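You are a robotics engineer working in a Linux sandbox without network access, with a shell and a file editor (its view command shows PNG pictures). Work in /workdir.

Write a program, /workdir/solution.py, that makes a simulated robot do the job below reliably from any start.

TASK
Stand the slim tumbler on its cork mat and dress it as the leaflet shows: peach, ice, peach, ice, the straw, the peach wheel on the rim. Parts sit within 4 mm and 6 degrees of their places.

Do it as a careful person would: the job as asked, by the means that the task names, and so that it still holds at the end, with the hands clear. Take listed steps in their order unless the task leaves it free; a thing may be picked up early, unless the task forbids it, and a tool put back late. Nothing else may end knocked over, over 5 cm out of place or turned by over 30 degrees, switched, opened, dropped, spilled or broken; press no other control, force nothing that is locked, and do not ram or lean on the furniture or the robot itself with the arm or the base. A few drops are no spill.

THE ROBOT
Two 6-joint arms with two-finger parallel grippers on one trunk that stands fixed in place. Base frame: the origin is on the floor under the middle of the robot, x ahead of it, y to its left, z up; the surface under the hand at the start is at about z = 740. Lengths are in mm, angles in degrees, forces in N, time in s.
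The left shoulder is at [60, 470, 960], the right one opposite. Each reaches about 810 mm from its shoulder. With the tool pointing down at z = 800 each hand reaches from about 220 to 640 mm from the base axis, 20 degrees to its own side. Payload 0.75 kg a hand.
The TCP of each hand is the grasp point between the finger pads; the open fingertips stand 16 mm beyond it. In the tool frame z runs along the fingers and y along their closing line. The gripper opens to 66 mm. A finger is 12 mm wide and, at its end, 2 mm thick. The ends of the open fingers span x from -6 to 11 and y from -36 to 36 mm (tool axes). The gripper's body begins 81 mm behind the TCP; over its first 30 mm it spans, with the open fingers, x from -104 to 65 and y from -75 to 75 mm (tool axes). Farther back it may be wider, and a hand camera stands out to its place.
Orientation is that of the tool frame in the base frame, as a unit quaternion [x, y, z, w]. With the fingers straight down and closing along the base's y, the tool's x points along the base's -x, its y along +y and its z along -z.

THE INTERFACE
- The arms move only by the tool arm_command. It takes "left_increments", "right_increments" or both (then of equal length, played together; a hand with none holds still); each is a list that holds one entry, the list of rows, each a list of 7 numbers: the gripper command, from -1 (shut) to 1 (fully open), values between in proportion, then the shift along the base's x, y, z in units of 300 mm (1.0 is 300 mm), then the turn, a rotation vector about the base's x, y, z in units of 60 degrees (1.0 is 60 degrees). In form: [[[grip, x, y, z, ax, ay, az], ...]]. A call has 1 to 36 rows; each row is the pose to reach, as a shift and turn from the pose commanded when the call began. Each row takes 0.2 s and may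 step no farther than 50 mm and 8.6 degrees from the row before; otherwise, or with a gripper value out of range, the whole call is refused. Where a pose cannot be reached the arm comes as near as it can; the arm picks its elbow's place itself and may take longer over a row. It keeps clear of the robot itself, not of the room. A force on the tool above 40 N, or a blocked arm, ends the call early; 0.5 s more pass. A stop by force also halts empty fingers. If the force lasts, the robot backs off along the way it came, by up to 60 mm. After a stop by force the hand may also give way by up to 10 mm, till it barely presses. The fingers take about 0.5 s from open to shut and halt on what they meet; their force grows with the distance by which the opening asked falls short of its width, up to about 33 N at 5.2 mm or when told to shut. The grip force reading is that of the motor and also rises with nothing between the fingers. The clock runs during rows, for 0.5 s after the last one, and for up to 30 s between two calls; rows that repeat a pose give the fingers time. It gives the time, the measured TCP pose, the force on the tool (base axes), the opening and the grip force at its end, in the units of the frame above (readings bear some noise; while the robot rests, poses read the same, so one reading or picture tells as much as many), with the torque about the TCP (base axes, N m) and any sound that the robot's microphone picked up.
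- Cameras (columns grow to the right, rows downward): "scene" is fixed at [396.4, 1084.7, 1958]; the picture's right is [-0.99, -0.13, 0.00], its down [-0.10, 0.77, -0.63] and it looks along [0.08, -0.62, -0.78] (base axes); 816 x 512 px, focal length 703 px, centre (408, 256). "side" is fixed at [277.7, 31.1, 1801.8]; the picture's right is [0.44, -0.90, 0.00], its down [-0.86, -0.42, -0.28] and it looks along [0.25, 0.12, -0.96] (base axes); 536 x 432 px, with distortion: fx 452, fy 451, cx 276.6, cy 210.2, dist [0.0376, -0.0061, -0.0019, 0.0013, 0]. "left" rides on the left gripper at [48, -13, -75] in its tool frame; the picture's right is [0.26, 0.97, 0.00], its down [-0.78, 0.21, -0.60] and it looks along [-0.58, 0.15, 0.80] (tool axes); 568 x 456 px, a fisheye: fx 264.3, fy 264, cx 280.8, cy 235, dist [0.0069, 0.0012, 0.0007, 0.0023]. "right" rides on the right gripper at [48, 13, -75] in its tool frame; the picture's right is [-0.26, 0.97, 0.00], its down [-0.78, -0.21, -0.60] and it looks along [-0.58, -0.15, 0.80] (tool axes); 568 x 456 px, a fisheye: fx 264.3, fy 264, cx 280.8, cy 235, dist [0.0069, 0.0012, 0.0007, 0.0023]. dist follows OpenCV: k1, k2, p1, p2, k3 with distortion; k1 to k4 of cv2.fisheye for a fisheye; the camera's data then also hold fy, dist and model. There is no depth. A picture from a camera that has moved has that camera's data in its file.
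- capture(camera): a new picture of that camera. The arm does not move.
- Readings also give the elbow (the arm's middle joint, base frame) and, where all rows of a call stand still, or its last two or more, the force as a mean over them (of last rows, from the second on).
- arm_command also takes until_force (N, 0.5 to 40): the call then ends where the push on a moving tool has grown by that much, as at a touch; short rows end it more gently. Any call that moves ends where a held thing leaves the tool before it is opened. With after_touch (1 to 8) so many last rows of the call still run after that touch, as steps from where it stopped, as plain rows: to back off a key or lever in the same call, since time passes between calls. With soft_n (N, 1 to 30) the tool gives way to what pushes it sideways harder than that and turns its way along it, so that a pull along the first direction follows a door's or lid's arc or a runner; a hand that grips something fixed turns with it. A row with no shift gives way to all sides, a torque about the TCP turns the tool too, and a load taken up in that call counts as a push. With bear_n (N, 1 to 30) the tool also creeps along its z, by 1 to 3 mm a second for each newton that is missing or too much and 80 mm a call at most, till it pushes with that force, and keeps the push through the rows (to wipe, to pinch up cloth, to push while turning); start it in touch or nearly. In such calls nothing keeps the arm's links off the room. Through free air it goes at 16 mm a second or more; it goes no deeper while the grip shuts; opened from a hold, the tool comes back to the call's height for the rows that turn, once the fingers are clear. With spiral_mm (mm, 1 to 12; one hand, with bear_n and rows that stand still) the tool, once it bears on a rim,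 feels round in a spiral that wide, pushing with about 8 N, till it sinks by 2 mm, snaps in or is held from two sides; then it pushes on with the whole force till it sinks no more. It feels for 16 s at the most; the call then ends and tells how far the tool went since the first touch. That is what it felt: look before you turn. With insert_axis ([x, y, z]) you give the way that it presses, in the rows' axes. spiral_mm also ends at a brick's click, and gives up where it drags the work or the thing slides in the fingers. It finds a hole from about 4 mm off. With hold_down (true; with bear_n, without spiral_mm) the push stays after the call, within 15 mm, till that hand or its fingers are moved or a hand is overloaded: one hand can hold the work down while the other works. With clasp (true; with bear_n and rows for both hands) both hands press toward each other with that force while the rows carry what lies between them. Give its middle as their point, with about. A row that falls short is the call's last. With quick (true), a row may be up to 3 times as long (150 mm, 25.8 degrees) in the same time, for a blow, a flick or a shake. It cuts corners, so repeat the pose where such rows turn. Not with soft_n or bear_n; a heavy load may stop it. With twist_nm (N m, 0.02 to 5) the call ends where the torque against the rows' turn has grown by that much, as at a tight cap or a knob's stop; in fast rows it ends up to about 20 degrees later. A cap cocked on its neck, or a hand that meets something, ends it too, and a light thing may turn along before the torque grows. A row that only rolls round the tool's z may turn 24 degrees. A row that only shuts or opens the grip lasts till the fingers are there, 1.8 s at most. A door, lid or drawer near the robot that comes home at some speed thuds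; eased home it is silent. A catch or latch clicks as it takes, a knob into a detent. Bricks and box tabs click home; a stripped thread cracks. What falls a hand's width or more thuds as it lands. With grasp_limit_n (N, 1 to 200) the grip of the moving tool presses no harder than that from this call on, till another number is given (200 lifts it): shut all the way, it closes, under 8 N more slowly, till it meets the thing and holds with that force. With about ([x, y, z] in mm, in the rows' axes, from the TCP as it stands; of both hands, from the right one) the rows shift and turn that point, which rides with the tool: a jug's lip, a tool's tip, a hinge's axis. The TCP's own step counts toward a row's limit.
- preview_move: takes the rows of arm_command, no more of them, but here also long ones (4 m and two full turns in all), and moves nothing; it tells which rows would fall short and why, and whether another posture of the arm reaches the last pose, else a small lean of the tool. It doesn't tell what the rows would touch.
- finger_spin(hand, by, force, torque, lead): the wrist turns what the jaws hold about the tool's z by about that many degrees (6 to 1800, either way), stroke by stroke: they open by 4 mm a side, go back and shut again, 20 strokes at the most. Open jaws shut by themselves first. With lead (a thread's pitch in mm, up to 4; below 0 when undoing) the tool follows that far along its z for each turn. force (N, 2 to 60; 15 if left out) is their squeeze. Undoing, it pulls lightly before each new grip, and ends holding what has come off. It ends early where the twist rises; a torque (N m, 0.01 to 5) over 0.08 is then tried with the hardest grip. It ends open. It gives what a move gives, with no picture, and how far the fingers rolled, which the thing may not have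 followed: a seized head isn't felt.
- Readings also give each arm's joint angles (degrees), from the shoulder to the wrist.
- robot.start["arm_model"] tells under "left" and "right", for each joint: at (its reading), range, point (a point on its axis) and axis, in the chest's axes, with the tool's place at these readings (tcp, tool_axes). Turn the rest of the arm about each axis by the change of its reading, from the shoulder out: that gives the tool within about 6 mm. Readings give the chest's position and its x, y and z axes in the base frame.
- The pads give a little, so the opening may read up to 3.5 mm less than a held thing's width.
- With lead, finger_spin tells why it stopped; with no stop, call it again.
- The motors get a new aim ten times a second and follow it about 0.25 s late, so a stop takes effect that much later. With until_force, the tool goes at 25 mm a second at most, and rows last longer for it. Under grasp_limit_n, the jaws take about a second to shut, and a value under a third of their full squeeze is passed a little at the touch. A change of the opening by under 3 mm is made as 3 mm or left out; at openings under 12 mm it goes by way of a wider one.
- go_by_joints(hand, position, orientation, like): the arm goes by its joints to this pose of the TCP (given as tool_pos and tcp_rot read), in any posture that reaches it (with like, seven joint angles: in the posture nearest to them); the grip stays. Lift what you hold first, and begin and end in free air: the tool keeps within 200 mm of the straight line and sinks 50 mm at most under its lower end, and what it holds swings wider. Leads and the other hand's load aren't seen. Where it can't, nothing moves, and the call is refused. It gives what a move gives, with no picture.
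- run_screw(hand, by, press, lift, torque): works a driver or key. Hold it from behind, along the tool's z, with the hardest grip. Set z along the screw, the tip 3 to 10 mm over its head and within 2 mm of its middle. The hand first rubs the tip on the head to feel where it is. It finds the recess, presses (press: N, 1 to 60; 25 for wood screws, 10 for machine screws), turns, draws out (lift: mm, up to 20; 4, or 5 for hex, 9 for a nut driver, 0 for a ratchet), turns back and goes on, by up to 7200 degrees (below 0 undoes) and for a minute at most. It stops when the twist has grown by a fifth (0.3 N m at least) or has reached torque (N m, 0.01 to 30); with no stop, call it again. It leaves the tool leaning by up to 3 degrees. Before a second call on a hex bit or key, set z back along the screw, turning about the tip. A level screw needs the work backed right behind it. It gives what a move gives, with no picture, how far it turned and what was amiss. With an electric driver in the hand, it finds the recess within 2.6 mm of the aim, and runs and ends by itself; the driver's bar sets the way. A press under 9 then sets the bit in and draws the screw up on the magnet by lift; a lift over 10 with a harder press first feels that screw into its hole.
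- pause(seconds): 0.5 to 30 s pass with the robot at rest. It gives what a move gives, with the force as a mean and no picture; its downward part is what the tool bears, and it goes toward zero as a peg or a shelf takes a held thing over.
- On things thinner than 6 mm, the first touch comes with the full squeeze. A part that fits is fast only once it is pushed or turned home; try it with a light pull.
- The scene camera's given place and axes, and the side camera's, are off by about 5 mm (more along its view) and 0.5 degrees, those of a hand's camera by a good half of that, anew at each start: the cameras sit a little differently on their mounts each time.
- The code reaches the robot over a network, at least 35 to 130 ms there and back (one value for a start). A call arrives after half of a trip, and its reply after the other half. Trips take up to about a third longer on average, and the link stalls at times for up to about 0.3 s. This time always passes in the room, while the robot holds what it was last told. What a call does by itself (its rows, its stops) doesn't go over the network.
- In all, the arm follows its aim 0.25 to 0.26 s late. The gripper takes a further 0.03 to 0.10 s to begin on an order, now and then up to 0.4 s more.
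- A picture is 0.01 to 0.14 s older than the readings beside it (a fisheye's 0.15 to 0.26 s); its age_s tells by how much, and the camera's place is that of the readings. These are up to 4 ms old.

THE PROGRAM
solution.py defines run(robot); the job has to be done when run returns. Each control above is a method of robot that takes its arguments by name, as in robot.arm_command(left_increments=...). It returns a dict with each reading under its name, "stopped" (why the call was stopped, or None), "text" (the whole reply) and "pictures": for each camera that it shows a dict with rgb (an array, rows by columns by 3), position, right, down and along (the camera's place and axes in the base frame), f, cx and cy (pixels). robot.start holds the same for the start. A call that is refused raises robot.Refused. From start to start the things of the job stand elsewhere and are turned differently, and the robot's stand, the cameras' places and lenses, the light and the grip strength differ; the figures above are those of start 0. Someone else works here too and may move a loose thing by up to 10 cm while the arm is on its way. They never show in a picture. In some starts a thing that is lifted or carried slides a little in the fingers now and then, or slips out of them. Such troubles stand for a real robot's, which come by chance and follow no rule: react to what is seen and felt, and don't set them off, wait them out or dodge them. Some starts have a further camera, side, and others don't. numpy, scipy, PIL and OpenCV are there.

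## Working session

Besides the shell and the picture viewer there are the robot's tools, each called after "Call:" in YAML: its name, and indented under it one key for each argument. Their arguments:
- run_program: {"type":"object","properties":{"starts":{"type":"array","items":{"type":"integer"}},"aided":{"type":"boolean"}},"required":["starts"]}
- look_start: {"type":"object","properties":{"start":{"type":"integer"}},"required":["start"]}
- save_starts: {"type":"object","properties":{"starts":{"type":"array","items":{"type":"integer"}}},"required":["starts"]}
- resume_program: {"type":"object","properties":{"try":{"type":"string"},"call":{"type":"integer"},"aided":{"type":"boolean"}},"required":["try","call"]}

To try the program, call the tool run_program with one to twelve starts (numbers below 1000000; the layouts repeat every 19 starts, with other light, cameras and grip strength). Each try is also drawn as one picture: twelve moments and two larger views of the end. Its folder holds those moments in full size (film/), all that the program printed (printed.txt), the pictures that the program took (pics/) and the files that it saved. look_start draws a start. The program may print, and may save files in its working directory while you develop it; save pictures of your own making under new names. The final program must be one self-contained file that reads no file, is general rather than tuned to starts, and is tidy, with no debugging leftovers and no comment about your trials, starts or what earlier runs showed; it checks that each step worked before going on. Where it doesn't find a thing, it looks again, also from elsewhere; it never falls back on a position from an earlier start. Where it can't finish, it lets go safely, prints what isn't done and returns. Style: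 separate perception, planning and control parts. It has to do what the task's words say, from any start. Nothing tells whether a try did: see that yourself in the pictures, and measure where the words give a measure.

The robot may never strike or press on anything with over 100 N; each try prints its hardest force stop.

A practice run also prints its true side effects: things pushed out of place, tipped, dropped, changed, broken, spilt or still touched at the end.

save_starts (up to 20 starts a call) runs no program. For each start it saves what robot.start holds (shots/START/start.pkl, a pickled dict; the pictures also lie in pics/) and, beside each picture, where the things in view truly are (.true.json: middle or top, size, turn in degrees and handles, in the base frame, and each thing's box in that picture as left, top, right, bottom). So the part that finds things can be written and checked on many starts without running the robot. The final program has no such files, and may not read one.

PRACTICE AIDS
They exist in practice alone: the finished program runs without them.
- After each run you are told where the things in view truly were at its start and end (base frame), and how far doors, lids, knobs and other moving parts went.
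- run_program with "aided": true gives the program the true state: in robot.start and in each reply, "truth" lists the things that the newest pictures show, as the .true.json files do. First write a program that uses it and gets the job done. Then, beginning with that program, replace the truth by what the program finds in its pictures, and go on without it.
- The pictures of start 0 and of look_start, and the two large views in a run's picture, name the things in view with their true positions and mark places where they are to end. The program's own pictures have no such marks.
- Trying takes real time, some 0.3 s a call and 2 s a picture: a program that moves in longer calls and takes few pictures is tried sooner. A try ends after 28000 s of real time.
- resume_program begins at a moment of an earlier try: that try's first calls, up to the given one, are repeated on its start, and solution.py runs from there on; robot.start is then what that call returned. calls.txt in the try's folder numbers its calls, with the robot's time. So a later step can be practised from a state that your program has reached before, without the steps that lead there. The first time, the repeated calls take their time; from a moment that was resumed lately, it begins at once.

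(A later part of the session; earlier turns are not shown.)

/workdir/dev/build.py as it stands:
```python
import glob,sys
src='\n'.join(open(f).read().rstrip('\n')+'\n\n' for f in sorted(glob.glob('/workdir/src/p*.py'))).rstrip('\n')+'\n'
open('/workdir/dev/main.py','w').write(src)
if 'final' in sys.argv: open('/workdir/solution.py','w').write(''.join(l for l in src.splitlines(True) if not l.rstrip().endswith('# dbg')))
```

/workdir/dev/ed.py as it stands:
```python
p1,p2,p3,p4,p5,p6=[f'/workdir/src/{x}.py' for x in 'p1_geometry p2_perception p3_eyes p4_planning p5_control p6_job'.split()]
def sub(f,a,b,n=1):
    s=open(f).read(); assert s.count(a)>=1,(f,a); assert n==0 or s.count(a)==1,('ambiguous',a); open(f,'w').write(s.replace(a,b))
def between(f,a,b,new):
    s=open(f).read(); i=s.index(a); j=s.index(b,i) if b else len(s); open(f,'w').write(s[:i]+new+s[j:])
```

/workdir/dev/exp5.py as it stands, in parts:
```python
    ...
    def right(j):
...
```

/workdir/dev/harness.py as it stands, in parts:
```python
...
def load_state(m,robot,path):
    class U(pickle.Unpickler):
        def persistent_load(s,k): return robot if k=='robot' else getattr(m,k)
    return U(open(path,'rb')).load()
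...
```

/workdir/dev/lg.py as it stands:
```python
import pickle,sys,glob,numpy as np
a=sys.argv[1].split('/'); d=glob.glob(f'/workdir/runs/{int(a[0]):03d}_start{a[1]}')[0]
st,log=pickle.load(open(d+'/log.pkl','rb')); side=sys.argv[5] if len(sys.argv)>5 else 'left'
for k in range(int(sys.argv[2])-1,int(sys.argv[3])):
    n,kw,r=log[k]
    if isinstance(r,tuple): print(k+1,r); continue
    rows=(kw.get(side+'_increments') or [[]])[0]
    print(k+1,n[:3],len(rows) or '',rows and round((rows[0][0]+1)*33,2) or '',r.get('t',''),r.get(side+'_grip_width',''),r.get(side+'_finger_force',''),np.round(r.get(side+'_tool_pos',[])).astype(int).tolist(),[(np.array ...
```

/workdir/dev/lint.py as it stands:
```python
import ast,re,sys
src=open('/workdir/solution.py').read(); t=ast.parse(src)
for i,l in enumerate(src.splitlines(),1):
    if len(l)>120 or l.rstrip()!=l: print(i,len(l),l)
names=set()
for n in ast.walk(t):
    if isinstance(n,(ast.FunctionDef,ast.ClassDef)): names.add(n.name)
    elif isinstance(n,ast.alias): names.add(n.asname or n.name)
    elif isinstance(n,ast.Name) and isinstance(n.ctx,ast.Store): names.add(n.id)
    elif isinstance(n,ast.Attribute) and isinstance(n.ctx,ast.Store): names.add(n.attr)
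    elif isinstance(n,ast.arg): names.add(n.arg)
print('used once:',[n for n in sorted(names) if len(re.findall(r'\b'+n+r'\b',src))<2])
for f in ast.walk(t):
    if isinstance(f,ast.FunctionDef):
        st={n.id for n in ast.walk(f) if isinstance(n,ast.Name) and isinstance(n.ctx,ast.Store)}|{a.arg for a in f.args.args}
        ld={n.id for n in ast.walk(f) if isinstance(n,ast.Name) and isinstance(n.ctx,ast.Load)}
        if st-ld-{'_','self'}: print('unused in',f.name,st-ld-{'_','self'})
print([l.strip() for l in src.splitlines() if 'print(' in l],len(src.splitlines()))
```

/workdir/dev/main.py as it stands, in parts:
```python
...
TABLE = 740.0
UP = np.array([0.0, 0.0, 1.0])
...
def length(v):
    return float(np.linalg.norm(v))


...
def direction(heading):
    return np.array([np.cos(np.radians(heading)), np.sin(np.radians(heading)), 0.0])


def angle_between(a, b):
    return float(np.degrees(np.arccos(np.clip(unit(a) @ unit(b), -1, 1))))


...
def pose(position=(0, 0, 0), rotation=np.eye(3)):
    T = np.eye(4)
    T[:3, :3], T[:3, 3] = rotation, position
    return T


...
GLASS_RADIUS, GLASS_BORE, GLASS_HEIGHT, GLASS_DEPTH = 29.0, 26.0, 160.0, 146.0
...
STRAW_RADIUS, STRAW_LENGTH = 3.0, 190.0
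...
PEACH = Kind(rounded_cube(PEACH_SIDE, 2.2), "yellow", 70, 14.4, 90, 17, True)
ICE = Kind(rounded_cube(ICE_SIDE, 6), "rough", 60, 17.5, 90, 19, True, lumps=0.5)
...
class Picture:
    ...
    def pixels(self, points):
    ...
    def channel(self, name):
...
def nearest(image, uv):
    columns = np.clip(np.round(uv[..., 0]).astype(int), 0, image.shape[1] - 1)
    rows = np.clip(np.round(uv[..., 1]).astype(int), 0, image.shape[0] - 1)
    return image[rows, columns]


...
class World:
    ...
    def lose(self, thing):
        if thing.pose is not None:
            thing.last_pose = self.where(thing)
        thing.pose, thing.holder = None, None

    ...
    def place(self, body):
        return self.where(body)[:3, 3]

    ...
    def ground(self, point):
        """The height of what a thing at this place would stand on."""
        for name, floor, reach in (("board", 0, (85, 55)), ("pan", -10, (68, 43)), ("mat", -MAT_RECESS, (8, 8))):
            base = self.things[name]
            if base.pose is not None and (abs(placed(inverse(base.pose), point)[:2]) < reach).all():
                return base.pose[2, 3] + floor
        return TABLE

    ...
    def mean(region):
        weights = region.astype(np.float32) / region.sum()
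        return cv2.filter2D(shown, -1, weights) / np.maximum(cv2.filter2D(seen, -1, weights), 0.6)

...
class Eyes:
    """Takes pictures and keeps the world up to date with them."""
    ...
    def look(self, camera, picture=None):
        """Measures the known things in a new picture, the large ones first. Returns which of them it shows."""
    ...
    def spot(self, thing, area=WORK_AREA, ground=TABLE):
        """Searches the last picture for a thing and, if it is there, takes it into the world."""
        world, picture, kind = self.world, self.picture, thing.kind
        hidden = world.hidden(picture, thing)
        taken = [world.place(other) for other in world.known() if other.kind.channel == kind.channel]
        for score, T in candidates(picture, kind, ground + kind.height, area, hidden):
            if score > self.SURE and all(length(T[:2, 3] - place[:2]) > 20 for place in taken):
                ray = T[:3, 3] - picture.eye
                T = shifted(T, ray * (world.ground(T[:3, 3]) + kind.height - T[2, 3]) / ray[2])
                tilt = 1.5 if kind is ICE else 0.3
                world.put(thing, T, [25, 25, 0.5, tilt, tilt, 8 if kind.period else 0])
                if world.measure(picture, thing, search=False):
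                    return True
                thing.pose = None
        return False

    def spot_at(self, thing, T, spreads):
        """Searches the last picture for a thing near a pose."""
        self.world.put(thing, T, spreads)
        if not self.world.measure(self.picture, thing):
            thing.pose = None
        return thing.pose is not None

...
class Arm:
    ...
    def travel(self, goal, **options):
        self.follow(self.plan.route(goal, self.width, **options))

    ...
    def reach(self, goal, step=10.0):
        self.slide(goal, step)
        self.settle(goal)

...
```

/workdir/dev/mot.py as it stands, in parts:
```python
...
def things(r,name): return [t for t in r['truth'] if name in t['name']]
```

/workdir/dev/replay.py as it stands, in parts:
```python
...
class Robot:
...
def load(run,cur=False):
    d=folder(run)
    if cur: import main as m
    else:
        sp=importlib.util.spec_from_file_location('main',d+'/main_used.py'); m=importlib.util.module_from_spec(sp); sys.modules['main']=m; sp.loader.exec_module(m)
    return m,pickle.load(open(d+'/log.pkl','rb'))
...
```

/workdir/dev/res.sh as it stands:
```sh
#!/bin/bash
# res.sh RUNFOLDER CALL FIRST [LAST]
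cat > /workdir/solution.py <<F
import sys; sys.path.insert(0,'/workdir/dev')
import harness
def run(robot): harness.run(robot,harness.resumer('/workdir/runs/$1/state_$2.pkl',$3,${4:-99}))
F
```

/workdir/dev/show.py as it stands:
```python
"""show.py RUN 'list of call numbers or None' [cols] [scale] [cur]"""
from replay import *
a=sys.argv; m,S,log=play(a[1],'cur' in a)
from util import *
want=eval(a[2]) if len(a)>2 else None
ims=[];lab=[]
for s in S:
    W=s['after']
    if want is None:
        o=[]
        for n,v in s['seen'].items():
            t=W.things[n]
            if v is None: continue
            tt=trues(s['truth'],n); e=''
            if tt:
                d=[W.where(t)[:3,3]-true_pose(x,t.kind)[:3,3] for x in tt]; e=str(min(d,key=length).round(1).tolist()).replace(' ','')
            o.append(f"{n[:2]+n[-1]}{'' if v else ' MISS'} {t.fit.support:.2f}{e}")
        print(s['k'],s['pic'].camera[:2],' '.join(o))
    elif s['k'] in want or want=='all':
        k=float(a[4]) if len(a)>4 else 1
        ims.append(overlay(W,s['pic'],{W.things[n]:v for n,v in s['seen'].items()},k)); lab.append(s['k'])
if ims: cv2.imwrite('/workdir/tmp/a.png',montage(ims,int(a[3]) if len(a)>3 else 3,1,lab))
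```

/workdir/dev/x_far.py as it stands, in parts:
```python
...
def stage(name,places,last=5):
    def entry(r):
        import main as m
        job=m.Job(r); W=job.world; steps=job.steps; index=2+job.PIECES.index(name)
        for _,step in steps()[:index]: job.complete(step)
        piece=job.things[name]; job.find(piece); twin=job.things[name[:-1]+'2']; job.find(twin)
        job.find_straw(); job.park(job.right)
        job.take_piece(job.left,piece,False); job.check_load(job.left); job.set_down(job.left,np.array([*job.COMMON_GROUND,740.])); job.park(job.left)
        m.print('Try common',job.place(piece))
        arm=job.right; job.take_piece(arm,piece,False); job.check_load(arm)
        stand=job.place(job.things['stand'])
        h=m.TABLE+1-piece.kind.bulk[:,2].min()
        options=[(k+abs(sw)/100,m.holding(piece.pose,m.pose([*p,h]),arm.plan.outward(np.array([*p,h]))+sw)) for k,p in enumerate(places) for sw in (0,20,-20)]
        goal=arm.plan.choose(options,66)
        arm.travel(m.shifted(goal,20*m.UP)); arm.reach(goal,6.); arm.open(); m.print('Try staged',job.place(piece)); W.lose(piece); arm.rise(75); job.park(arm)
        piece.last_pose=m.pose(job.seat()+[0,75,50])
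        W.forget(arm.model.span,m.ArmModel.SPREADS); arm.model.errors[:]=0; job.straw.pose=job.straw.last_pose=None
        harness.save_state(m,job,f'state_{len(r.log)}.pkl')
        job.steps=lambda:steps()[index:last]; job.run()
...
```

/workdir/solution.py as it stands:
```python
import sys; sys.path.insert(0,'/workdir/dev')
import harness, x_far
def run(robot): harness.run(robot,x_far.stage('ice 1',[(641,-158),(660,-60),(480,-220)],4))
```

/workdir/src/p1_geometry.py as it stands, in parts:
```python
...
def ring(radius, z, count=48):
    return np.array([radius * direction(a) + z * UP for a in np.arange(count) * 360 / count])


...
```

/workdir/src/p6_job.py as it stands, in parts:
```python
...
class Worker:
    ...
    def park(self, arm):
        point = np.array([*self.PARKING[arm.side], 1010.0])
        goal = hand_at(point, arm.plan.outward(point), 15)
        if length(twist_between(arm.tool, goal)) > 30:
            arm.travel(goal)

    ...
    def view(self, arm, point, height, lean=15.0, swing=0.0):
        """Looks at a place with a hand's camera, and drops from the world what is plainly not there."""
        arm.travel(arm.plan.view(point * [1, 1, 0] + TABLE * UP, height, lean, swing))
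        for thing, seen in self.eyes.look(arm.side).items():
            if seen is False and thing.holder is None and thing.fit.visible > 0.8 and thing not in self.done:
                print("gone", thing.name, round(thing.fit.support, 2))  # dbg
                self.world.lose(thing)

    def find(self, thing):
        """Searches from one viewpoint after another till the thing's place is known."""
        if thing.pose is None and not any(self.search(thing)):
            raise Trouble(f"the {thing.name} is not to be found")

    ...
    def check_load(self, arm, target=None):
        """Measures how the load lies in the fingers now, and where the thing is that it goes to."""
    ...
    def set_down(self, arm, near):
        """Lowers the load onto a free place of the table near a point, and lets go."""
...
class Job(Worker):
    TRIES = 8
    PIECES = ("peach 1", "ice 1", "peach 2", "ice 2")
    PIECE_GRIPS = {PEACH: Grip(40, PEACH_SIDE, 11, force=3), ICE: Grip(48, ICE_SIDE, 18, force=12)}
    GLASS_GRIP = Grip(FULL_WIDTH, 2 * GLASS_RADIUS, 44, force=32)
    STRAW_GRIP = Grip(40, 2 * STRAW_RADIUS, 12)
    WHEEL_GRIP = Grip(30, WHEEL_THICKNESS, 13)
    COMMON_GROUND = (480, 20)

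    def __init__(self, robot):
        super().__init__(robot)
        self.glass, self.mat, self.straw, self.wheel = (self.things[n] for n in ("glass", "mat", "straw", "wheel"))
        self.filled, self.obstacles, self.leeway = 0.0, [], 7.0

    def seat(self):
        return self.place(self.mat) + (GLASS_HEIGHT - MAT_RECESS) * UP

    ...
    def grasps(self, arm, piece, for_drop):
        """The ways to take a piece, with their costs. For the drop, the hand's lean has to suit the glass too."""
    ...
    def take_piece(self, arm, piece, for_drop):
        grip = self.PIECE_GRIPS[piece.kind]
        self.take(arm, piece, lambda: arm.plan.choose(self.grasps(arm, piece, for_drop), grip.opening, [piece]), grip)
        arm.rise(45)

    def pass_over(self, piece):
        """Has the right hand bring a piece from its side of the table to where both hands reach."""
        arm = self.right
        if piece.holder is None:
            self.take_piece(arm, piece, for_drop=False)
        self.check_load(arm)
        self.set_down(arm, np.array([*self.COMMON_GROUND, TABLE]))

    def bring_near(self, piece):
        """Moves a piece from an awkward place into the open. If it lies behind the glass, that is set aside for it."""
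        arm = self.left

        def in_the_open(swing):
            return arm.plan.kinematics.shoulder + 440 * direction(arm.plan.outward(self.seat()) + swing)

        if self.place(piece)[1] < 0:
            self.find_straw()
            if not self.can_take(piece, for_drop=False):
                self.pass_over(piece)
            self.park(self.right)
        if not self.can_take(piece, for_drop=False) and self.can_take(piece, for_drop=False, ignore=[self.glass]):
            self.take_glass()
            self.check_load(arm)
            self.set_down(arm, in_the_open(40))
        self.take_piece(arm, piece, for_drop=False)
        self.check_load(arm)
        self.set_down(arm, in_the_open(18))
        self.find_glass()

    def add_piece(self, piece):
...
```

View /workdir/tmp/v1.png

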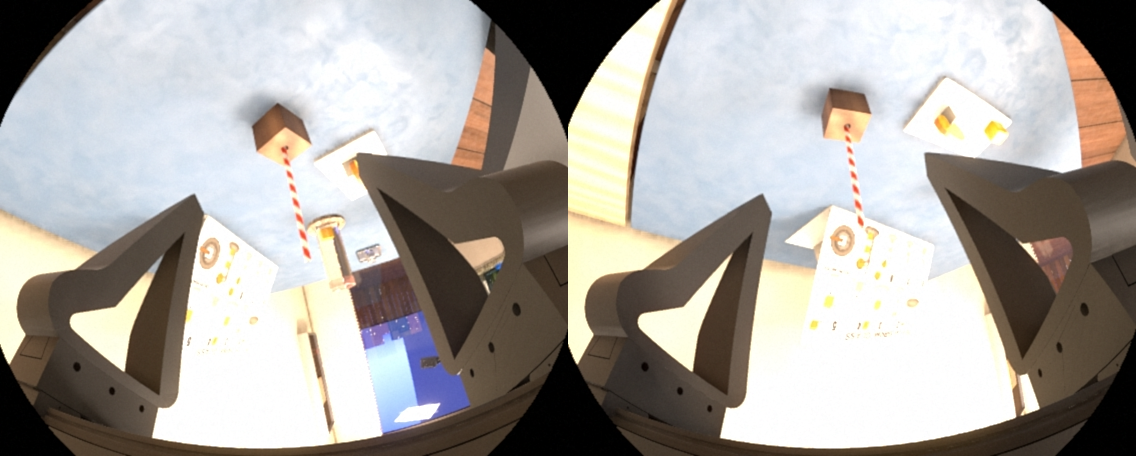

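```bash
cd /workdir; grep -l "has gone" runs/*/printed.txt | tail -20; echo; grep -h "gone " runs/0[5-8]*/dbg.txt | awk '{print $3}' | sort | uniq -c; grep -H "\] gone" runs/0[6-8]*/dbg.txt | cut -c1-100 | tail -40
```

```text
runs/061_start20/printed.txt
runs/085_start75/printed.txt
runs/087_start18/printed.txt

     16 board
      5 glass
      3 mat
     14 stand
      3 straw
      3 wheel
runs/060_start28/dbg.txt:[218] gone stand 0.89
runs/061_start20/dbg.txt:[556] gone straw 0.21
runs/061_start20/dbg.txt:[566] gone board 0.49
runs/061_start20/dbg.txt:[571] gone board 0.44
runs/061_start20/dbg.txt:[582] gone board 0.3
runs/061_start20/dbg.txt:[597] gone board 0.43
runs/061_start20/dbg.txt:[604] gone board 0.45
runs/061_start20/dbg.txt:[608] gone glass 0.46
runs/061_start20/dbg.txt:[620] gone straw 0.22
runs/061_start20/dbg.txt:[632] gone board 0.48
runs/061_start20/dbg.txt:[637] gone board 0.45
runs/061_start20/dbg.txt:[648] gone board 0.4
runs/061_start20/dbg.txt:[663] gone board 0.4
runs/061_start20/dbg.txt:[674] gone glass 0.44
runs/061_start20/dbg.txt:[676] gone board 0.1
runs/061_start20/dbg.txt:[680] gone straw 0.29
runs/061_start28/dbg.txt:[290] gone stand 0.93
runs/062_start20/dbg.txt:[3] gone board 0.44
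runs/065_start20/dbg.txt:[3] gone board 0.41
runs/068_start10/dbg.txt:[3] gone stand 0.29
runs/069_start14/dbg.txt:[3] gone stand 0.44
runs/069_start9/dbg.txt:[198] gone stand 0.9
runs/070_start13/dbg.txt:[204] gone mat 0.36
runs/078_start10/dbg.txt:[3] gone stand 0.25
runs/079_start10/dbg.txt:[3] gone stand 0.25
runs/082_start61/dbg.txt:[270] gone stand 0.81
runs/083_start9/dbg.txt:[209] gone wheel 0.43
runs/085_start75/dbg.txt:[37] gone mat 0.03
runs/087_start18/dbg.txt:[85] gone glass 0.25
runs/087_start18/dbg.txt:[87] gone board 0.34
```

```bash
cd /workdir; cat > dev/e91.py <<'EOF'
import sys; sys.path.insert(0,'dev')
from ed import *
between(p6,'    def view(self, arm, point, height, lean=15.0, swing=0.0):','    def find(self, thing):','''    def view(self, arm, point, height, lean=15.0, swing=0.0):
        """Looks at a place with a hand's camera, and drops from the world what is plainly not there.

        The right hand sees the left side of the table too poorly to judge it.
        """
        if self.things["straw"].holder == arm.side:
            height = max(height, GLASS_HEIGHT + STRAW_LENGTH + 10)
        arm.travel(arm.plan.view(point * [1, 1, 0] + TABLE * UP, height, lean, swing))
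        for thing, seen in self.eyes.look(arm.side).items():
            judged = arm is self.left or length((self.place(thing) - point)[:2]) < 130
            if seen is False and judged and thing.holder is None and thing.fit.visible > 0.8 and thing not in self.done:
                print("gone", thing.name, round(thing.fit.support, 2))  # dbg
                self.world.lose(thing)

''')
EOF
python dev/e91.py && python dev/build.py && python dev/lint.py
```

```text
used once: []
[] 3
```

Call:
run_program:
  starts: [18]
  aided: true

```text
start 18: the program ran to its end; ended at 196 s after 132 calls; force stops 0; side effects: none; picture: runs/088_start18/film.png
truly, at the start (base frame, mm): rimmed cork mat middle [580.0, 237.0, 745.0], turned -85.0 degrees; slim sugared tumbler middle [715.0, 357.0, 820.0], turned -101.0 degrees; peach piece middle [406.0, 132.0, 764.0], turned -76.0 degrees; ice block middle [571.0, 639.0, 760.0], turned -93.0 degrees; peach piece middle [458.0, 89.0, 764.0], turned -96.0 degrees; ice block middle [559.0, 580.0, 760.0], turned -107.0 degrees; peach wheel middle [435.0, 28.0, 786.0], turned -88.0 degrees; striped straw middle [494.0, -111.0, 841.0], turned -79.0 degrees; garnish board middle [434.0, 78.0, 761.0], turned -88.0 degrees; wooden straw stand middle [491.0, -110.0, 765.0], turned -79.0 degrees; steel ice pan middle [567.0, 610.0, 746.0], turned -101.0 degrees
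truly, at the end (base frame, mm): rimmed cork mat middle [581.0, 237.0, 745.0], turned -85.0 degrees; slim sugared tumbler middle [581.0, 236.0, 825.0], turned -117.0 degrees; peach piece middle [406.0, 132.0, 764.0], turned -76.0 degrees; ice block middle [523.0, 120.0, 756.0], turned 135.0 degrees; peach piece middle [582.0, 238.0, 773.0], turned 81.0 degrees; ice block middle [559.0, 580.0, 760.0], turned -107.0 degrees; peach wheel middle [435.0, 28.0, 786.0], turned -88.0 degrees; striped straw middle [494.0, -111.0, 841.0], turned -79.0 degrees; peach cube middle [349.0, -548.0, 753.0], turned -105.0 degrees; cocktail cherry middle [396.0, -561.0, 753.0], turned -78.0 degrees; steel ice pan middle [567.0, 610.0, 746.0], turned -101.0 degrees; wooden straw stand middle [491.0, -110.0, 765.0], turned -79.0 degrees; square fruit dish middle [366.0, -579.0, 746.0], turned -105.0 degrees; peach cube middle [384.0, -609.0, 753.0], turned -87.0 degrees
[36] Trying again, as the glass is not in the middle of its mat.
[132] Try common [520.  120.  756.5]
Traceback (most recent call last):
  File "/workdir/dev/main.py", line 1472, in take
    grasp = inverse(self.where(thing)) @ choose()
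                                         ~~~~~~^^
  File "/workdir/dev/main.py", line 1681, in <lambda>
    self.take(arm, piece, lambda: arm.plan.choose(self.grasps(arm, piece, for_drop), grip.opening, [piece]), grip)
                                  ~~~~~~~~~~~~~~~^^^^^^^^^^^^^^^^^^^^^^^^^^^^^^^^^^^^^^^^^^^^^^^^^^^^^^^^^^
  File "/workdir/dev/main.py", line 1164, in choose
    raise Trouble("no pose is in reach and clear")
main.Trouble: no pose is in reach and clear
calls 132 pics 41 cpu 14
```

```bash
cd /workdir; cat > dev/e92.py <<'EOF'
import sys; sys.path.insert(0,'dev')
from ed import *
sub(p6,'''    COMMON_GROUND = (480, 20)
''','')
sub(p6,'''        self.set_down(arm, np.array([*self.COMMON_GROUND, TABLE]))''','''        self.set_down(arm, self.left.plan.kinematics.shoulder + 150 * self.attempt * direction(0))''')
sub(p6,'''"""Has the right hand bring a piece from its side of the table to where both hands reach."""''','''"""Has the right hand bring a piece as near to the left arm as it can, to another place with each try."""''')
sub(p6,"if self.place(piece)[1] < 0:","if self.place(piece)[1] < 50:")
f='dev/x_far.py'
sub(f,"job.take_piece(job.left,piece,False); job.check_load(job.left); job.set_down(job.left,np.array([*job.COMMON_GROUND,740.])); job.park(job.left)",
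"""grasps=job.grasps; job.grasps=lambda *a:[o for o in grasps(*a) if 28<m.angle_between(-o[1][:3,2],m.UP)<38]
        job.take_piece(job.left,piece,False); del job.grasps; job.check_load(job.left); job.set_down(job.left,job.right.plan.kinematics.shoulder); job.park(job.left)""")
EOF
python dev/e92.py && python dev/build.py
```

```text
(no output)
```

Call:
run_program:
  starts: [18]
  aided: true

```text
start 18: the program ran to its end; ended at 298 s after 197 calls; force stops 0; side effects: none; picture: runs/089_start18/film.png
truly, at the start (base frame, mm): rimmed cork mat middle [580.0, 237.0, 745.0], turned -85.0 degrees; slim sugared tumbler middle [715.0, 357.0, 820.0], turned -101.0 degrees; peach piece middle [406.0, 132.0, 764.0], turned -76.0 degrees; ice block middle [571.0, 639.0, 760.0], turned -93.0 degrees; peach piece middle [458.0, 89.0, 764.0], turned -96.0 degrees; ice block middle [559.0, 580.0, 760.0], turned -107.0 degrees; peach wheel middle [435.0, 28.0, 786.0], turned -88.0 degrees; striped straw middle [494.0, -111.0, 841.0], turned -79.0 degrees; garnish board middle [434.0, 78.0, 761.0], turned -88.0 degrees; wooden straw stand middle [491.0, -110.0, 765.0], turned -79.0 degrees; steel ice pan middle [567.0, 610.0, 746.0], turned -101.0 degrees
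truly, at the end (base frame, mm): rimmed cork mat middle [581.0, 237.0, 745.0], turned -85.0 degrees; slim sugared tumbler middle [581.0, 237.0, 825.0], turned -117.0 degrees; peach piece middle [406.0, 132.0, 764.0], turned -76.0 degrees; ice block middle [571.0, 639.0, 760.0], turned -93.0 degrees; peach piece middle [583.0, 236.0, 773.0], turned -25.0 degrees; ice block middle [480.0, -219.0, 756.0], turned 145.0 degrees; peach wheel middle [435.0, 28.0, 786.0], turned -88.0 degrees; striped straw middle [494.0, -111.0, 841.0], turned -79.0 degrees; peach cube middle [349.0, -548.0, 753.0], turned -105.0 degrees; cocktail cherry middle [396.0, -561.0, 753.0], turned -78.0 degrees; steel ice pan middle [567.0, 610.0, 746.0], turned -101.0 degrees; wooden straw stand middle [491.0, -110.0, 765.0], turned -79.0 degrees; square fruit dish middle [366.0, -579.0, 746.0], turned -105.0 degrees; peach cube middle [384.0, -609.0, 753.0], turned -87.0 degrees
[44] Trying again, as the glass is not in the middle of its mat.
[156] Try common [400.  -80.  756.5]
[175] Try staged [ 479.  -219.9  756.2]
[193] Trying again, as no pose is in reach and clear.
[193] Trying again, as no pose is in reach and clear.
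[193] Trying again, as no pose is in reach and clear.
[193] Trying again, as no pose is in reach and clear.
[193] Trying again, as no pose is in reach and clear.
[193] Trying again, as no pose is in reach and clear.
[193] Trying again, as no pose is in reach and clear.
[193] Trying again, as no pose is in reach and clear.
[193] Not done: ice 1
calls 197 pics 55 cpu 20
```

```bash
cd /workdir; tail -22 runs/089_start18/dbg.txt | head -14; ls runs/089_start18/*.pkl; ls runs/089_start18/pics | grep png | tail -12; cat > dev/t61.py <<'EOF'
import sys; sys.path.insert(0,'/workdir/dev')
from replay import *
import harness
m,(st,log)=load('89/18')
k0=int(sys.argv[1])
r=Robot(st,log); r.k=k0
job=harness.load_state(m,r,f'/workdir/runs/089_start18/state_{k0}.pkl'); r.world=job.world; r.last=log[k0-1][2]
m.print=lambda *a,**k:print(f'[{r.k}]',*a)
sp=m.Eyes.spot
def spot(e,thing,*a,**k):
    ok=sp(e,thing,*a,**k); print(r.k,'spot',thing.name,e.picture.camera,ok,thing.pose[:3,3].round() if ok else ''); return ok
m.Eyes.spot=spot
try: job.add_piece(job.things['ice 1'])
except m.Trouble: traceback.print_exc(limit=-5)
EOF
python dev/t61.py 178 2>&1 | tail -40
```

```text
[18] took glass off [ 0.7 -0.1  0.8] width 57.4
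[44] glass offset [ 3.6 -1.7 -0.3]
[44] Trying again, as the glass is not in the middle of its mat.
[60] took glass off [ 0.   0.4 -0.8] width 57.4
[82] glass offset [ 1.4 -0.1 -0.4]
[102] took peach 1 off [-0.1 -0.4 -1.2] width 26.6
[119] in glass peach 1 0.62 (array([   2.6,   -0.7, -131.3]), -24)
[140] took ice 1 off [-0.3  0.5  0.2] width 30.4
[156] Try common [400.  -80.  756.5]
[170] took ice 1 off [-0.2 -0.3 -1. ] width 31.7
[175] Try staged [ 479.  -219.9  756.2]
[193] Trying again, as no pose is in reach and clear.
[193] Trying again, as no pose is in reach and clear.
[193] Trying again, as no pose is in reach and clear.
runs/089_start18/log.pkl
runs/089_start18/state_177.pkl
194_right.png
198_right.png
203_right.png
211_left.png
214_left.png
216_left.png
218_left.png
220_left.png
223_left.png
225_left.png
227_left.png
232_scene.png
Traceback (most recent call last):
  File "/workdir/dev/t61.py", line 7, in <module>
    job=harness.load_state(m,r,f'/workdir/runs/089_start18/state_{k0}.pkl'); r.world=job.world; r.last=log[k0-1][2]
  File "/workdir/dev/harness.py", line 44, in load_state
    return U(open(path,'rb')).load()
             ~~~~^^^^^^^^^^^
FileNotFoundError: [Errno 2] No such file or directory: '/workdir/runs/089_start18/state_178.pkl'
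```

```bash
cd /workdir; python dev/t61.py 177 2>&1 | tail -40
```

```text
Traceback (most recent call last):
  File "/workdir/runs/089_start18/main_used.py", line 1707, in bring_near
    self.take_piece(arm, piece, for_drop=False)
    ~~~~~~~~~~~~~~~^^^^^^^^^^^^^^^^^^^^^^^^^^^^
  File "/workdir/runs/089_start18/main_used.py", line 1680, in take_piece
    self.take(arm, piece, lambda: arm.plan.choose(self.grasps(arm, piece, for_drop), grip.opening, [piece]), grip)
    ~~~~~~~~~^^^^^^^^^^^^^^^^^^^^^^^^^^^^^^^^^^^^^^^^^^^^^^^^^^^^^^^^^^^^^^^^^^^^^^^^^^^^^^^^^^^^^^^^^^^^^^^^^^^^^
  File "/workdir/runs/089_start18/main_used.py", line 1472, in take
    grasp = inverse(self.where(thing)) @ choose()
                                         ~~~~~~^^
  File "/workdir/runs/089_start18/main_used.py", line 1680, in <lambda>
    self.take(arm, piece, lambda: arm.plan.choose(self.grasps(arm, piece, for_drop), grip.opening, [piece]), grip)
                                  ~~~~~~~~~~~~~~~^^^^^^^^^^^^^^^^^^^^^^^^^^^^^^^^^^^^^^^^^^^^^^^^^^^^^^^^^^
  File "/workdir/runs/089_start18/main_used.py", line 1164, in choose
    raise Trouble("no pose is in reach and clear")
main.Trouble: no pose is in reach and clear
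179 spot ice 1 left False 
181 spot ice 1 left False 
183 spot ice 1 left False 
185 spot ice 1 left False 
187 spot ice 1 left False 
189 spot ice 1 left False 
191 spot ice 1 left False 
193 spot ice 1 left True [777. 182. 757.]
```

View /workdir/runs/089_start18/pics/227_left.png

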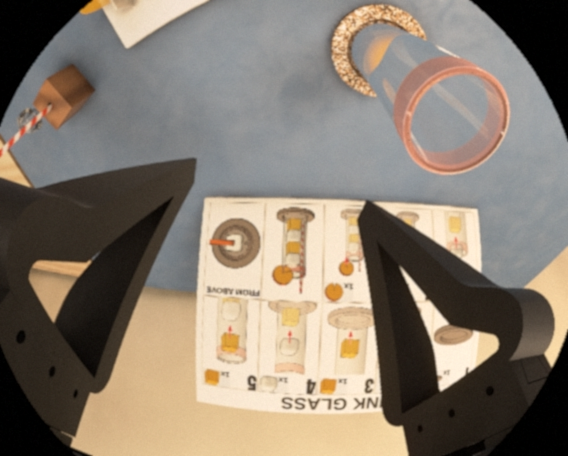

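```bash
cd /workdir; cat > dev/e93.py <<'EOF'
import sys; sys.path.insert(0,'dev')
from ed import *
sub(p3,'''            if score > self.SURE and all(length(T[:2, 3] - place[:2]) > 20 for place in taken):
''','''            if (score > self.SURE and all(length(T[:2, 3] - place[:2]) > 20 for place in taken)
                    and self.is_real(kind, T[:3, 3], hidden)):
''')
sub(p3,'''    def spot_at(self, thing, T, spreads):''','''    def is_real(self, kind, point, hidden):
        """A stray piece has bare table round it, unlike the leaflet's drawings or the grain of the mat."""
        if kind not in (PEACH, ICE) or self.world.ground(point) > TABLE:
            return True
        uv = self.picture.pixels(point * [1, 1, 0] + ring(2 * kind.radius, TABLE))
        bare = nearest(self.picture.channel("warm"), uv)[nearest(hidden, uv) == 0] < 25
        print("real?", point, len(bare), bare.mean())  # dbg
        return len(bare) > 0 and bare.mean() > 0.55

    def spot_at(self, thing, T, spreads):''')
EOF
python dev/e93.py && python dev/build.py && grep -n "def ring" -A4 src/p1_geometry.py; ./dev/res.sh 089_start18 177 3 4
```

```text
113:def ring(radius, z, count=48):
114-    return np.array([radius * direction(a) + z * UP for a in np.arange(count) * 360 / count])
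115-
116-
117-def rounded_rectangle(a, b, radius, z):
```

```bash
cd /workdir; python - <<'EOF'
import sys; sys.path.insert(0,'dev')
from ed import *
sub(p3,"self.world.ground(point) > TABLE:","self.world.ground(point) != TABLE:")
EOF
python dev/build.py; cat solution.py
```

```text
import sys; sys.path.insert(0,'/workdir/dev')
import harness
def run(robot): harness.run(robot,harness.resumer('/workdir/runs/089_start18/state_177.pkl',3,4))
```

Call:
resume_program:
  try: "089_start18"
  call: 177
  aided: true

```text
start 18: the program ran to its end; ended at 406 s after 126 calls; force stops 1, the hardest at 43 N; side effects: none; picture: runs/090_start18/film.png
truly, at the start (base frame, mm): rimmed cork mat middle [580.0, 237.0, 745.0], turned -85.0 degrees; slim sugared tumbler middle [715.0, 357.0, 820.0], turned -101.0 degrees; peach piece middle [406.0, 132.0, 764.0], turned -76.0 degrees; ice block middle [571.0, 639.0, 760.0], turned -93.0 degrees; peach piece middle [458.0, 89.0, 764.0], turned -96.0 degrees; ice block middle [559.0, 580.0, 760.0], turned -107.0 degrees; peach wheel middle [435.0, 28.0, 786.0], turned -88.0 degrees; striped straw middle [494.0, -111.0, 841.0], turned -79.0 degrees; garnish board middle [434.0, 78.0, 761.0], turned -88.0 degrees; wooden straw stand middle [491.0, -110.0, 765.0], turned -79.0 degrees; steel ice pan middle [567.0, 610.0, 746.0], turned -101.0 degrees
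truly, at the end (base frame, mm): rimmed cork mat middle [581.0, 236.0, 745.0], turned -85.0 degrees; slim sugared tumbler middle [580.0, 235.0, 825.0], turned -121.0 degrees; peach piece middle [387.0, 198.0, 754.0], turned 117.0 degrees; ice block middle [571.0, 639.0, 760.0], turned -93.0 degrees; peach piece middle [585.0, 231.0, 773.0], turned -31.0 degrees; ice block middle [480.0, -219.0, 756.0], turned 145.0 degrees; peach wheel middle [585.0, 346.0, 755.0], turned -12.0 degrees; striped straw middle [494.0, -111.0, 841.0], turned -79.0 degrees; garnish board middle [479.0, 317.0, 767.0], turned -30.0 degrees; peach cube middle [349.0, -548.0, 753.0], turned -105.0 degrees; cocktail cherry middle [396.0, -561.0, 753.0], turned -78.0 degrees; steel ice pan middle [567.0, 610.0, 746.0], turned -101.0 degrees; wooden straw stand middle [491.0, -110.0, 765.0], turned -79.0 degrees; square fruit dish middle [366.0, -579.0, 746.0], turned -105.0 degrees; peach cube middle [384.0, -609.0, 753.0], turned -87.0 degrees
[34] Trying again, as the glass is not where it was.
[41] Trying again, as the glass is not where it was.
  STOP stopped in row 2 (left hand): the force on the tool passed its limit at 43 N (the readings are from after the stop); the commanded pose is now the measured one
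[61] Trying again, as the left arm was stopped: stopped in row 2 (left hand): the force on the tool passed its limit at 43 N (the readings are from after the stop); the commanded pose is now the measured one.
  STOP stopped in row 4 (left hand): the held thing left the tool; the commanded pose is now the measured one
[64] Trying again, as the left arm was stopped: stopped in row 4 (left hand): the held thing left the tool; the commanded pose is now the measured one.
calls 126 pics 49 cpu 11
```

```bash
cd /workdir; cat runs/090_start18/dbg.txt | cut -c1-150; cd dev; python lg.py 90/18 14 66 board | cut -c1-150
```

```text
[12] gone board 0.33
[12] real? [433.3  22.5 757.5] 14 1.0
[30] took ice 1 off [-0.8 -0.7  0.2] width 38.3
[34] Trying again, as the glass is not where it was.
[37] gone mat 0.0
[37] gone wheel 0.0
[41] Trying again, as the glass is not where it was.
[61] Trying again, as the left arm was stopped: stopped in row 2 (left hand): the force on the tool passed its limit at 43 N (the readings are from af
[64] Trying again, as the left arm was stopped: stopped in row 4 (left hand): the held thing left the tool; the commanded pose is now the measured one
[95] took glass off [0.6 0.3 0.6] width 57.2
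[120] glass offset [-0.3 -1.3 -0.7]
[122] in glass ice 1 0.19 (array([   3.5,    0.4, -100.8]), -33)
14 cap      [] [([434, 78, 761], 0)]  
15 arm 5 48.0 286.2 48.1 0.1 [433, 21, 820] [([434, 78, 761], 0)]  
16 cap      [] [([434, 78, 761], 0)]  
17 arm 4 48.0 287.9 48.1 0.2 [434, 22, 798] [([434, 78, 761], 0)]  
18 arm 2 48.0 288.9 48.1 0.1 [435, 22, 796] [([434, 78, 761], 0)]  
19 arm 2 48.0 290.0 48.1 0.0 [436, 22, 799] [([434, 78, 761], 0)]  
20 arm 2 48.0 291.0 48.1 0.0 [435, 22, 799] [([434, 78, 761], 0)]  
21 cap      [] [([434, 78, 761], 0)]  
22 arm 5 48.0 292.9 48.1 0.4 [434, 20, 769] [([433, 78, 761], 0)]  
23 arm 2 48.0 293.9 47.9 0.1 [434, 21, 768] [([433, 78, 761], 0)]  
24 arm 2 48.0 294.9 47.9 0.0 [434, 21, 768] [([433, 78, 761], 0)]  
25 arm 2 48.0 295.9 48.1 0.1 [434, 21, 768] [([433, 78, 761], 0)]  
26 cap      [] [([433, 78, 761], 0)]  
27 arm 2 48.0 297.2 48.1 0.0 [436, 22, 768] [([433, 78, 761], 0)]  
28 arm 2 48.0 298.2 48.1 0.1 [436, 22, 769] [([433, 78, 761], 0)]  
29 arm 3  300.3 38.3 9.8 [436, 21, 769] [([432, 78, 761], 0)]  
30 arm 2  301.3 38.3 10.2 [436, 21, 769] [([432, 78, 761], 0)]  
31 arm 4  302.7 37.4 9.7 [435, 21, 810] [([430, 76, 787], 18)]  
32 cap      [] [([429, 76, 787], 18)]  
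33 arm 20  307.6 37.4 10.2 [582, 238, 969] [([535, 268, 944], 18)]  
34 cap      [] [([535, 268, 944], 18)]  
35 cap      [] [([535, 268, 944], 18)]  
36 arm 9  310.6 37.4 9.9 [501, 271, 1046] [([454, 302, 1023], 16)]  
37 cap      [] [([454, 302, 1023], 16)]  
38 cap      [] [([453, 302, 1023], 16)]  
39 cap      [] [([453, 302, 1023], 16)]  
40 arm 11  314.3 37.4 9.7 [583, 229, 960] [([537, 260, 936], 18)]  
41 cap      [] [([537, 260, 936], 18)]  
42 cap      [] [([537, 260, 936], 18)]  
43 arm 11  317.6 37.4 9.5 [502, 265, 1043] [([455, 297, 1020], 16)]  
44 cap      [] [([455, 297, 1020], 16)]  
45 cap      [] [([455, 297, 1020], 16)]  
46 cap      [] [([455, 297, 1020], 16)]  
47 arm 11  321.4 37.4 10.0 [582, 232, 954] [([535, 262, 930], 18)]  
48 cap      [] [([535, 262, 930], 18)]  
49 arm 4  323.5 37.3 9.5 [585, 229, 945] [([539, 260, 921], 17)]  
50 arm 2  324.6 37.3 10.2 [583, 229, 939] [([535, 263, 923], 7)]  
51 arm 2  325.8 37.3 9.8 [582, 230, 936] [([536, 265, 925], 2)]  
52 arm 2  326.8 37.3 9.7 [584, 230, 936] [([537, 264, 925], 2)]  
53 cap      [] [([537, 264, 925], 2)]  
54 arm 3  328.3 37.3 9.7 [583, 230, 936] [([536, 264, 925], 3)]  
55 cap      [] [([536, 264, 925], 3)]  
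56 arm 4  329.9 37.3 9.9 [587, 227, 934] [([540, 262, 925], 0)]  
57 arm 3  331.1 37.3 10.3 [586, 227, 934] [([540, 262, 926], 0)]  
58 arm 3  332.4 37.3 10.2 [586, 228, 934] [([539, 263, 925], 1)]  
59 arm 3  333.6 37.3 10.4 [585, 228, 933] [([538, 263, 925], 1)]  
60 arm 3  334.8 37.3 9.8 [584, 228, 933] [([538, 263, 925], 1)]  
61 arm 3  335.7 37.3 10.0 [585, 228, 934] [([538, 263, 926], 1)] stopped in row 2 (left hand): the force on the tool passed i 
62 cap      [] [([538, 263, 926], 1)]  
63 cap      [] [([538, 263, 926], 1)]  
64 arm 5  337.6 22.3 0.0 [586, 229, 958] [([493, 306, 794], 21)] stopped in row 4 (left hand): the held thing left the tool;  
65 cap      [] [([481, 318, 770], 6)]  
66 arm 2 32.3 339.1 32.8 0.1 [585, 230, 956] [([479, 317, 767], 4)]  
```

View /workdir/runs/090_start18/film.png

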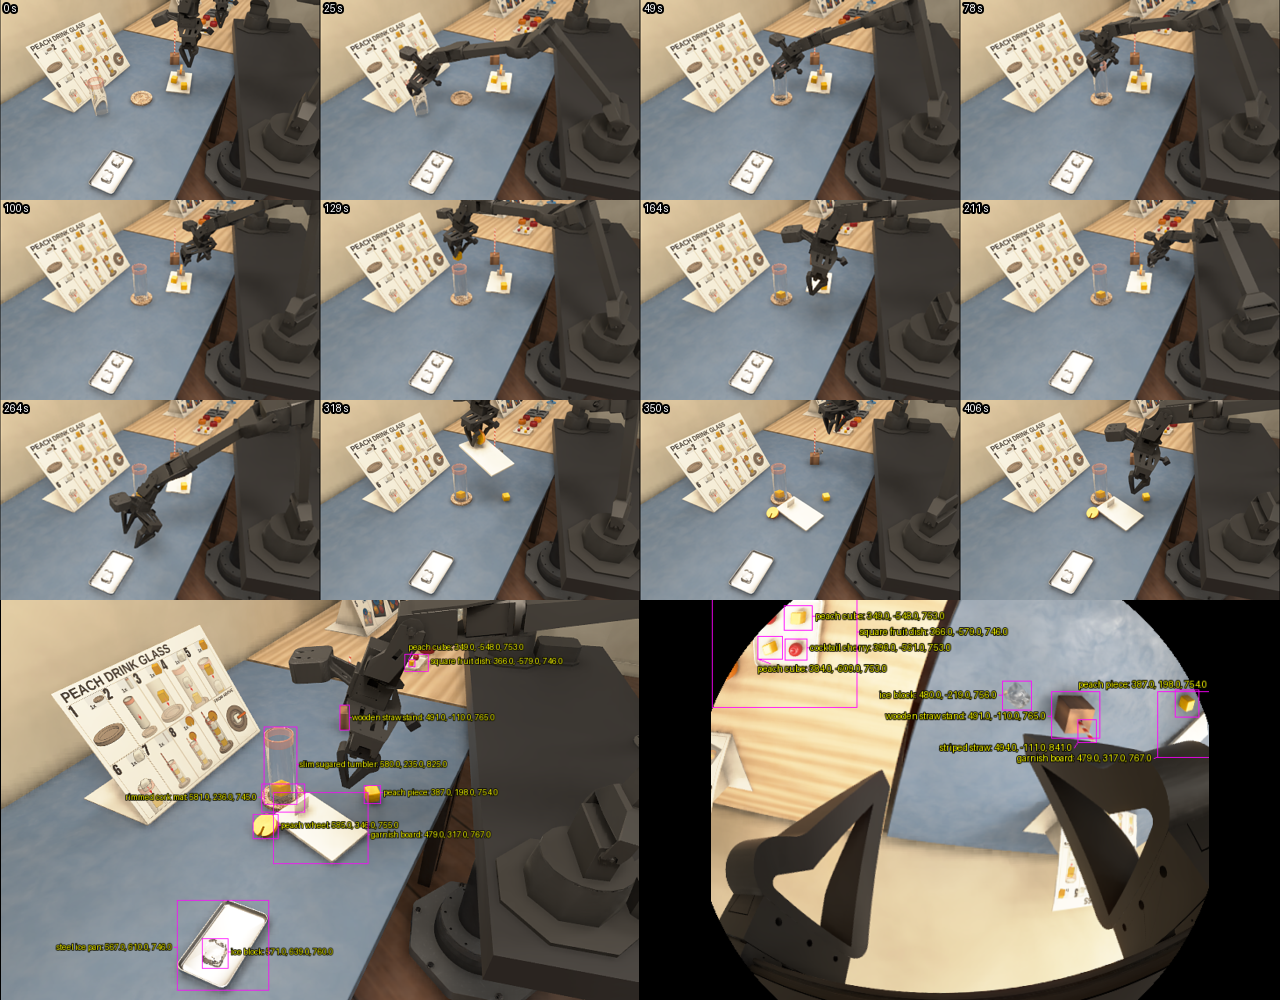

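```bash
cd /workdir; grep -h "took" runs/0[5-9]*/dbg.txt | awk '{k=$3; w=$NF; print k, int(w*2)/2}' | sort -k1,1 -k2,2n | uniq -c | awk '{printf "%s:%s(%s) ",$2,$3,$1}'; echo; grep -h "in glass ice" runs/0[5-9]*/dbg.txt | awk '{print $6}' | sort -n | tr '\n' ' '; cd dev; python show.py 90/18 "[8,10,12,14]" 2 1 2>&1 | tail -3; tail -12 show.py
```

```text
glass:56.5(1) glass:57(58) glass:57.5(60) ice:0(1) ice:30(57) ice:30.5(25) ice:31.5(50) ice:32(2) ice:38(1) peach:24.5(1) peach:25(1) peach:25.5(7) peach:26(26) peach:26.5(72) peach:27(25) peach:27.5(5) peach:28(3) peach:28.5(1) straw:4(2) straw:4.5(5) straw:5(16) straw:5.5(198) straw:6(1) wheel:7.5(3) wheel:8(1) wheel:9(2) wheel:9.5(47) wheel:10(1) wheel:10.5(1) 
0.19 0.19 0.23 0.24 0.26 0.28 0.28 0.29 0.3 0.32 0.33 0.33 0.34 0.34 0.34 0.35 0.35 0.35 0.36 0.36 0.36 0.37 0.37 0.38 0.39 0.39 0.39 0.39 0.4 0.4 0.4 0.41 0.41 0.42 0.42 0.43 0.43 0.43 0.44 0.44 0.44 0.44 0.44 0.44 0.44 0.45 0.45 0.46 0.46 0.46 0.46 0.46 0.47 0.47 0.47 0.47 0.47 0.47 0.48 0.48 0.48 0.48 0.49 0.49 0.49 0.49 0.49 0.49 0.5 0.5 0.51 0.51 0.52 0.52 0.52 0.52 0.52 0.52 0.52 0.53 0.53 0.53 0.53 0.53 0.53 0.54 0.54 0.55 0.55 0.56 0.57 0.57 0.57 0.57 0.58 0.58 0.58 0.58 0.59 0.59 0.59 0.59 0.59 0.6 0.6 0.6 0.6 0.6 0.61 0.61 0.62 0.62 0.62 0.62 0.62 0.63 0.63 0.64 0.64 0.65 0.65 0.68 0.69 0.69 0.7 0.72 0.76 0.77 0.78         for n,v in s['seen'].items():
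            t=W.things[n]
            if v is None: continue
            tt=trues(s['truth'],n); e=''
            if tt:
                d=[W.where(t)[:3,3]-true_pose(x,t.kind)[:3,3] for x in tt]; e=str(min(d,key=length).round(1).tolist()).replace(' ','')
            o.append(f"{n[:2]+n[-1]}{'' if v else ' MISS'} {t.fit.support:.2f}{e}")
        print(s['k'],s['pic'].camera[:2],' '.join(o))
    elif s['k'] in want or want=='all':
        k=float(a[4]) if len(a)>4 else 1
        ims.append(overlay(W,s['pic'],{W.things[n]:v for n,v in s['seen'].items()},k)); lab.append(s['k'])
if ims: cv2.imwrite('/workdir/tmp/a.png',montage(ims,int(a[3]) if len(a)>3 else 3,1,lab))
```

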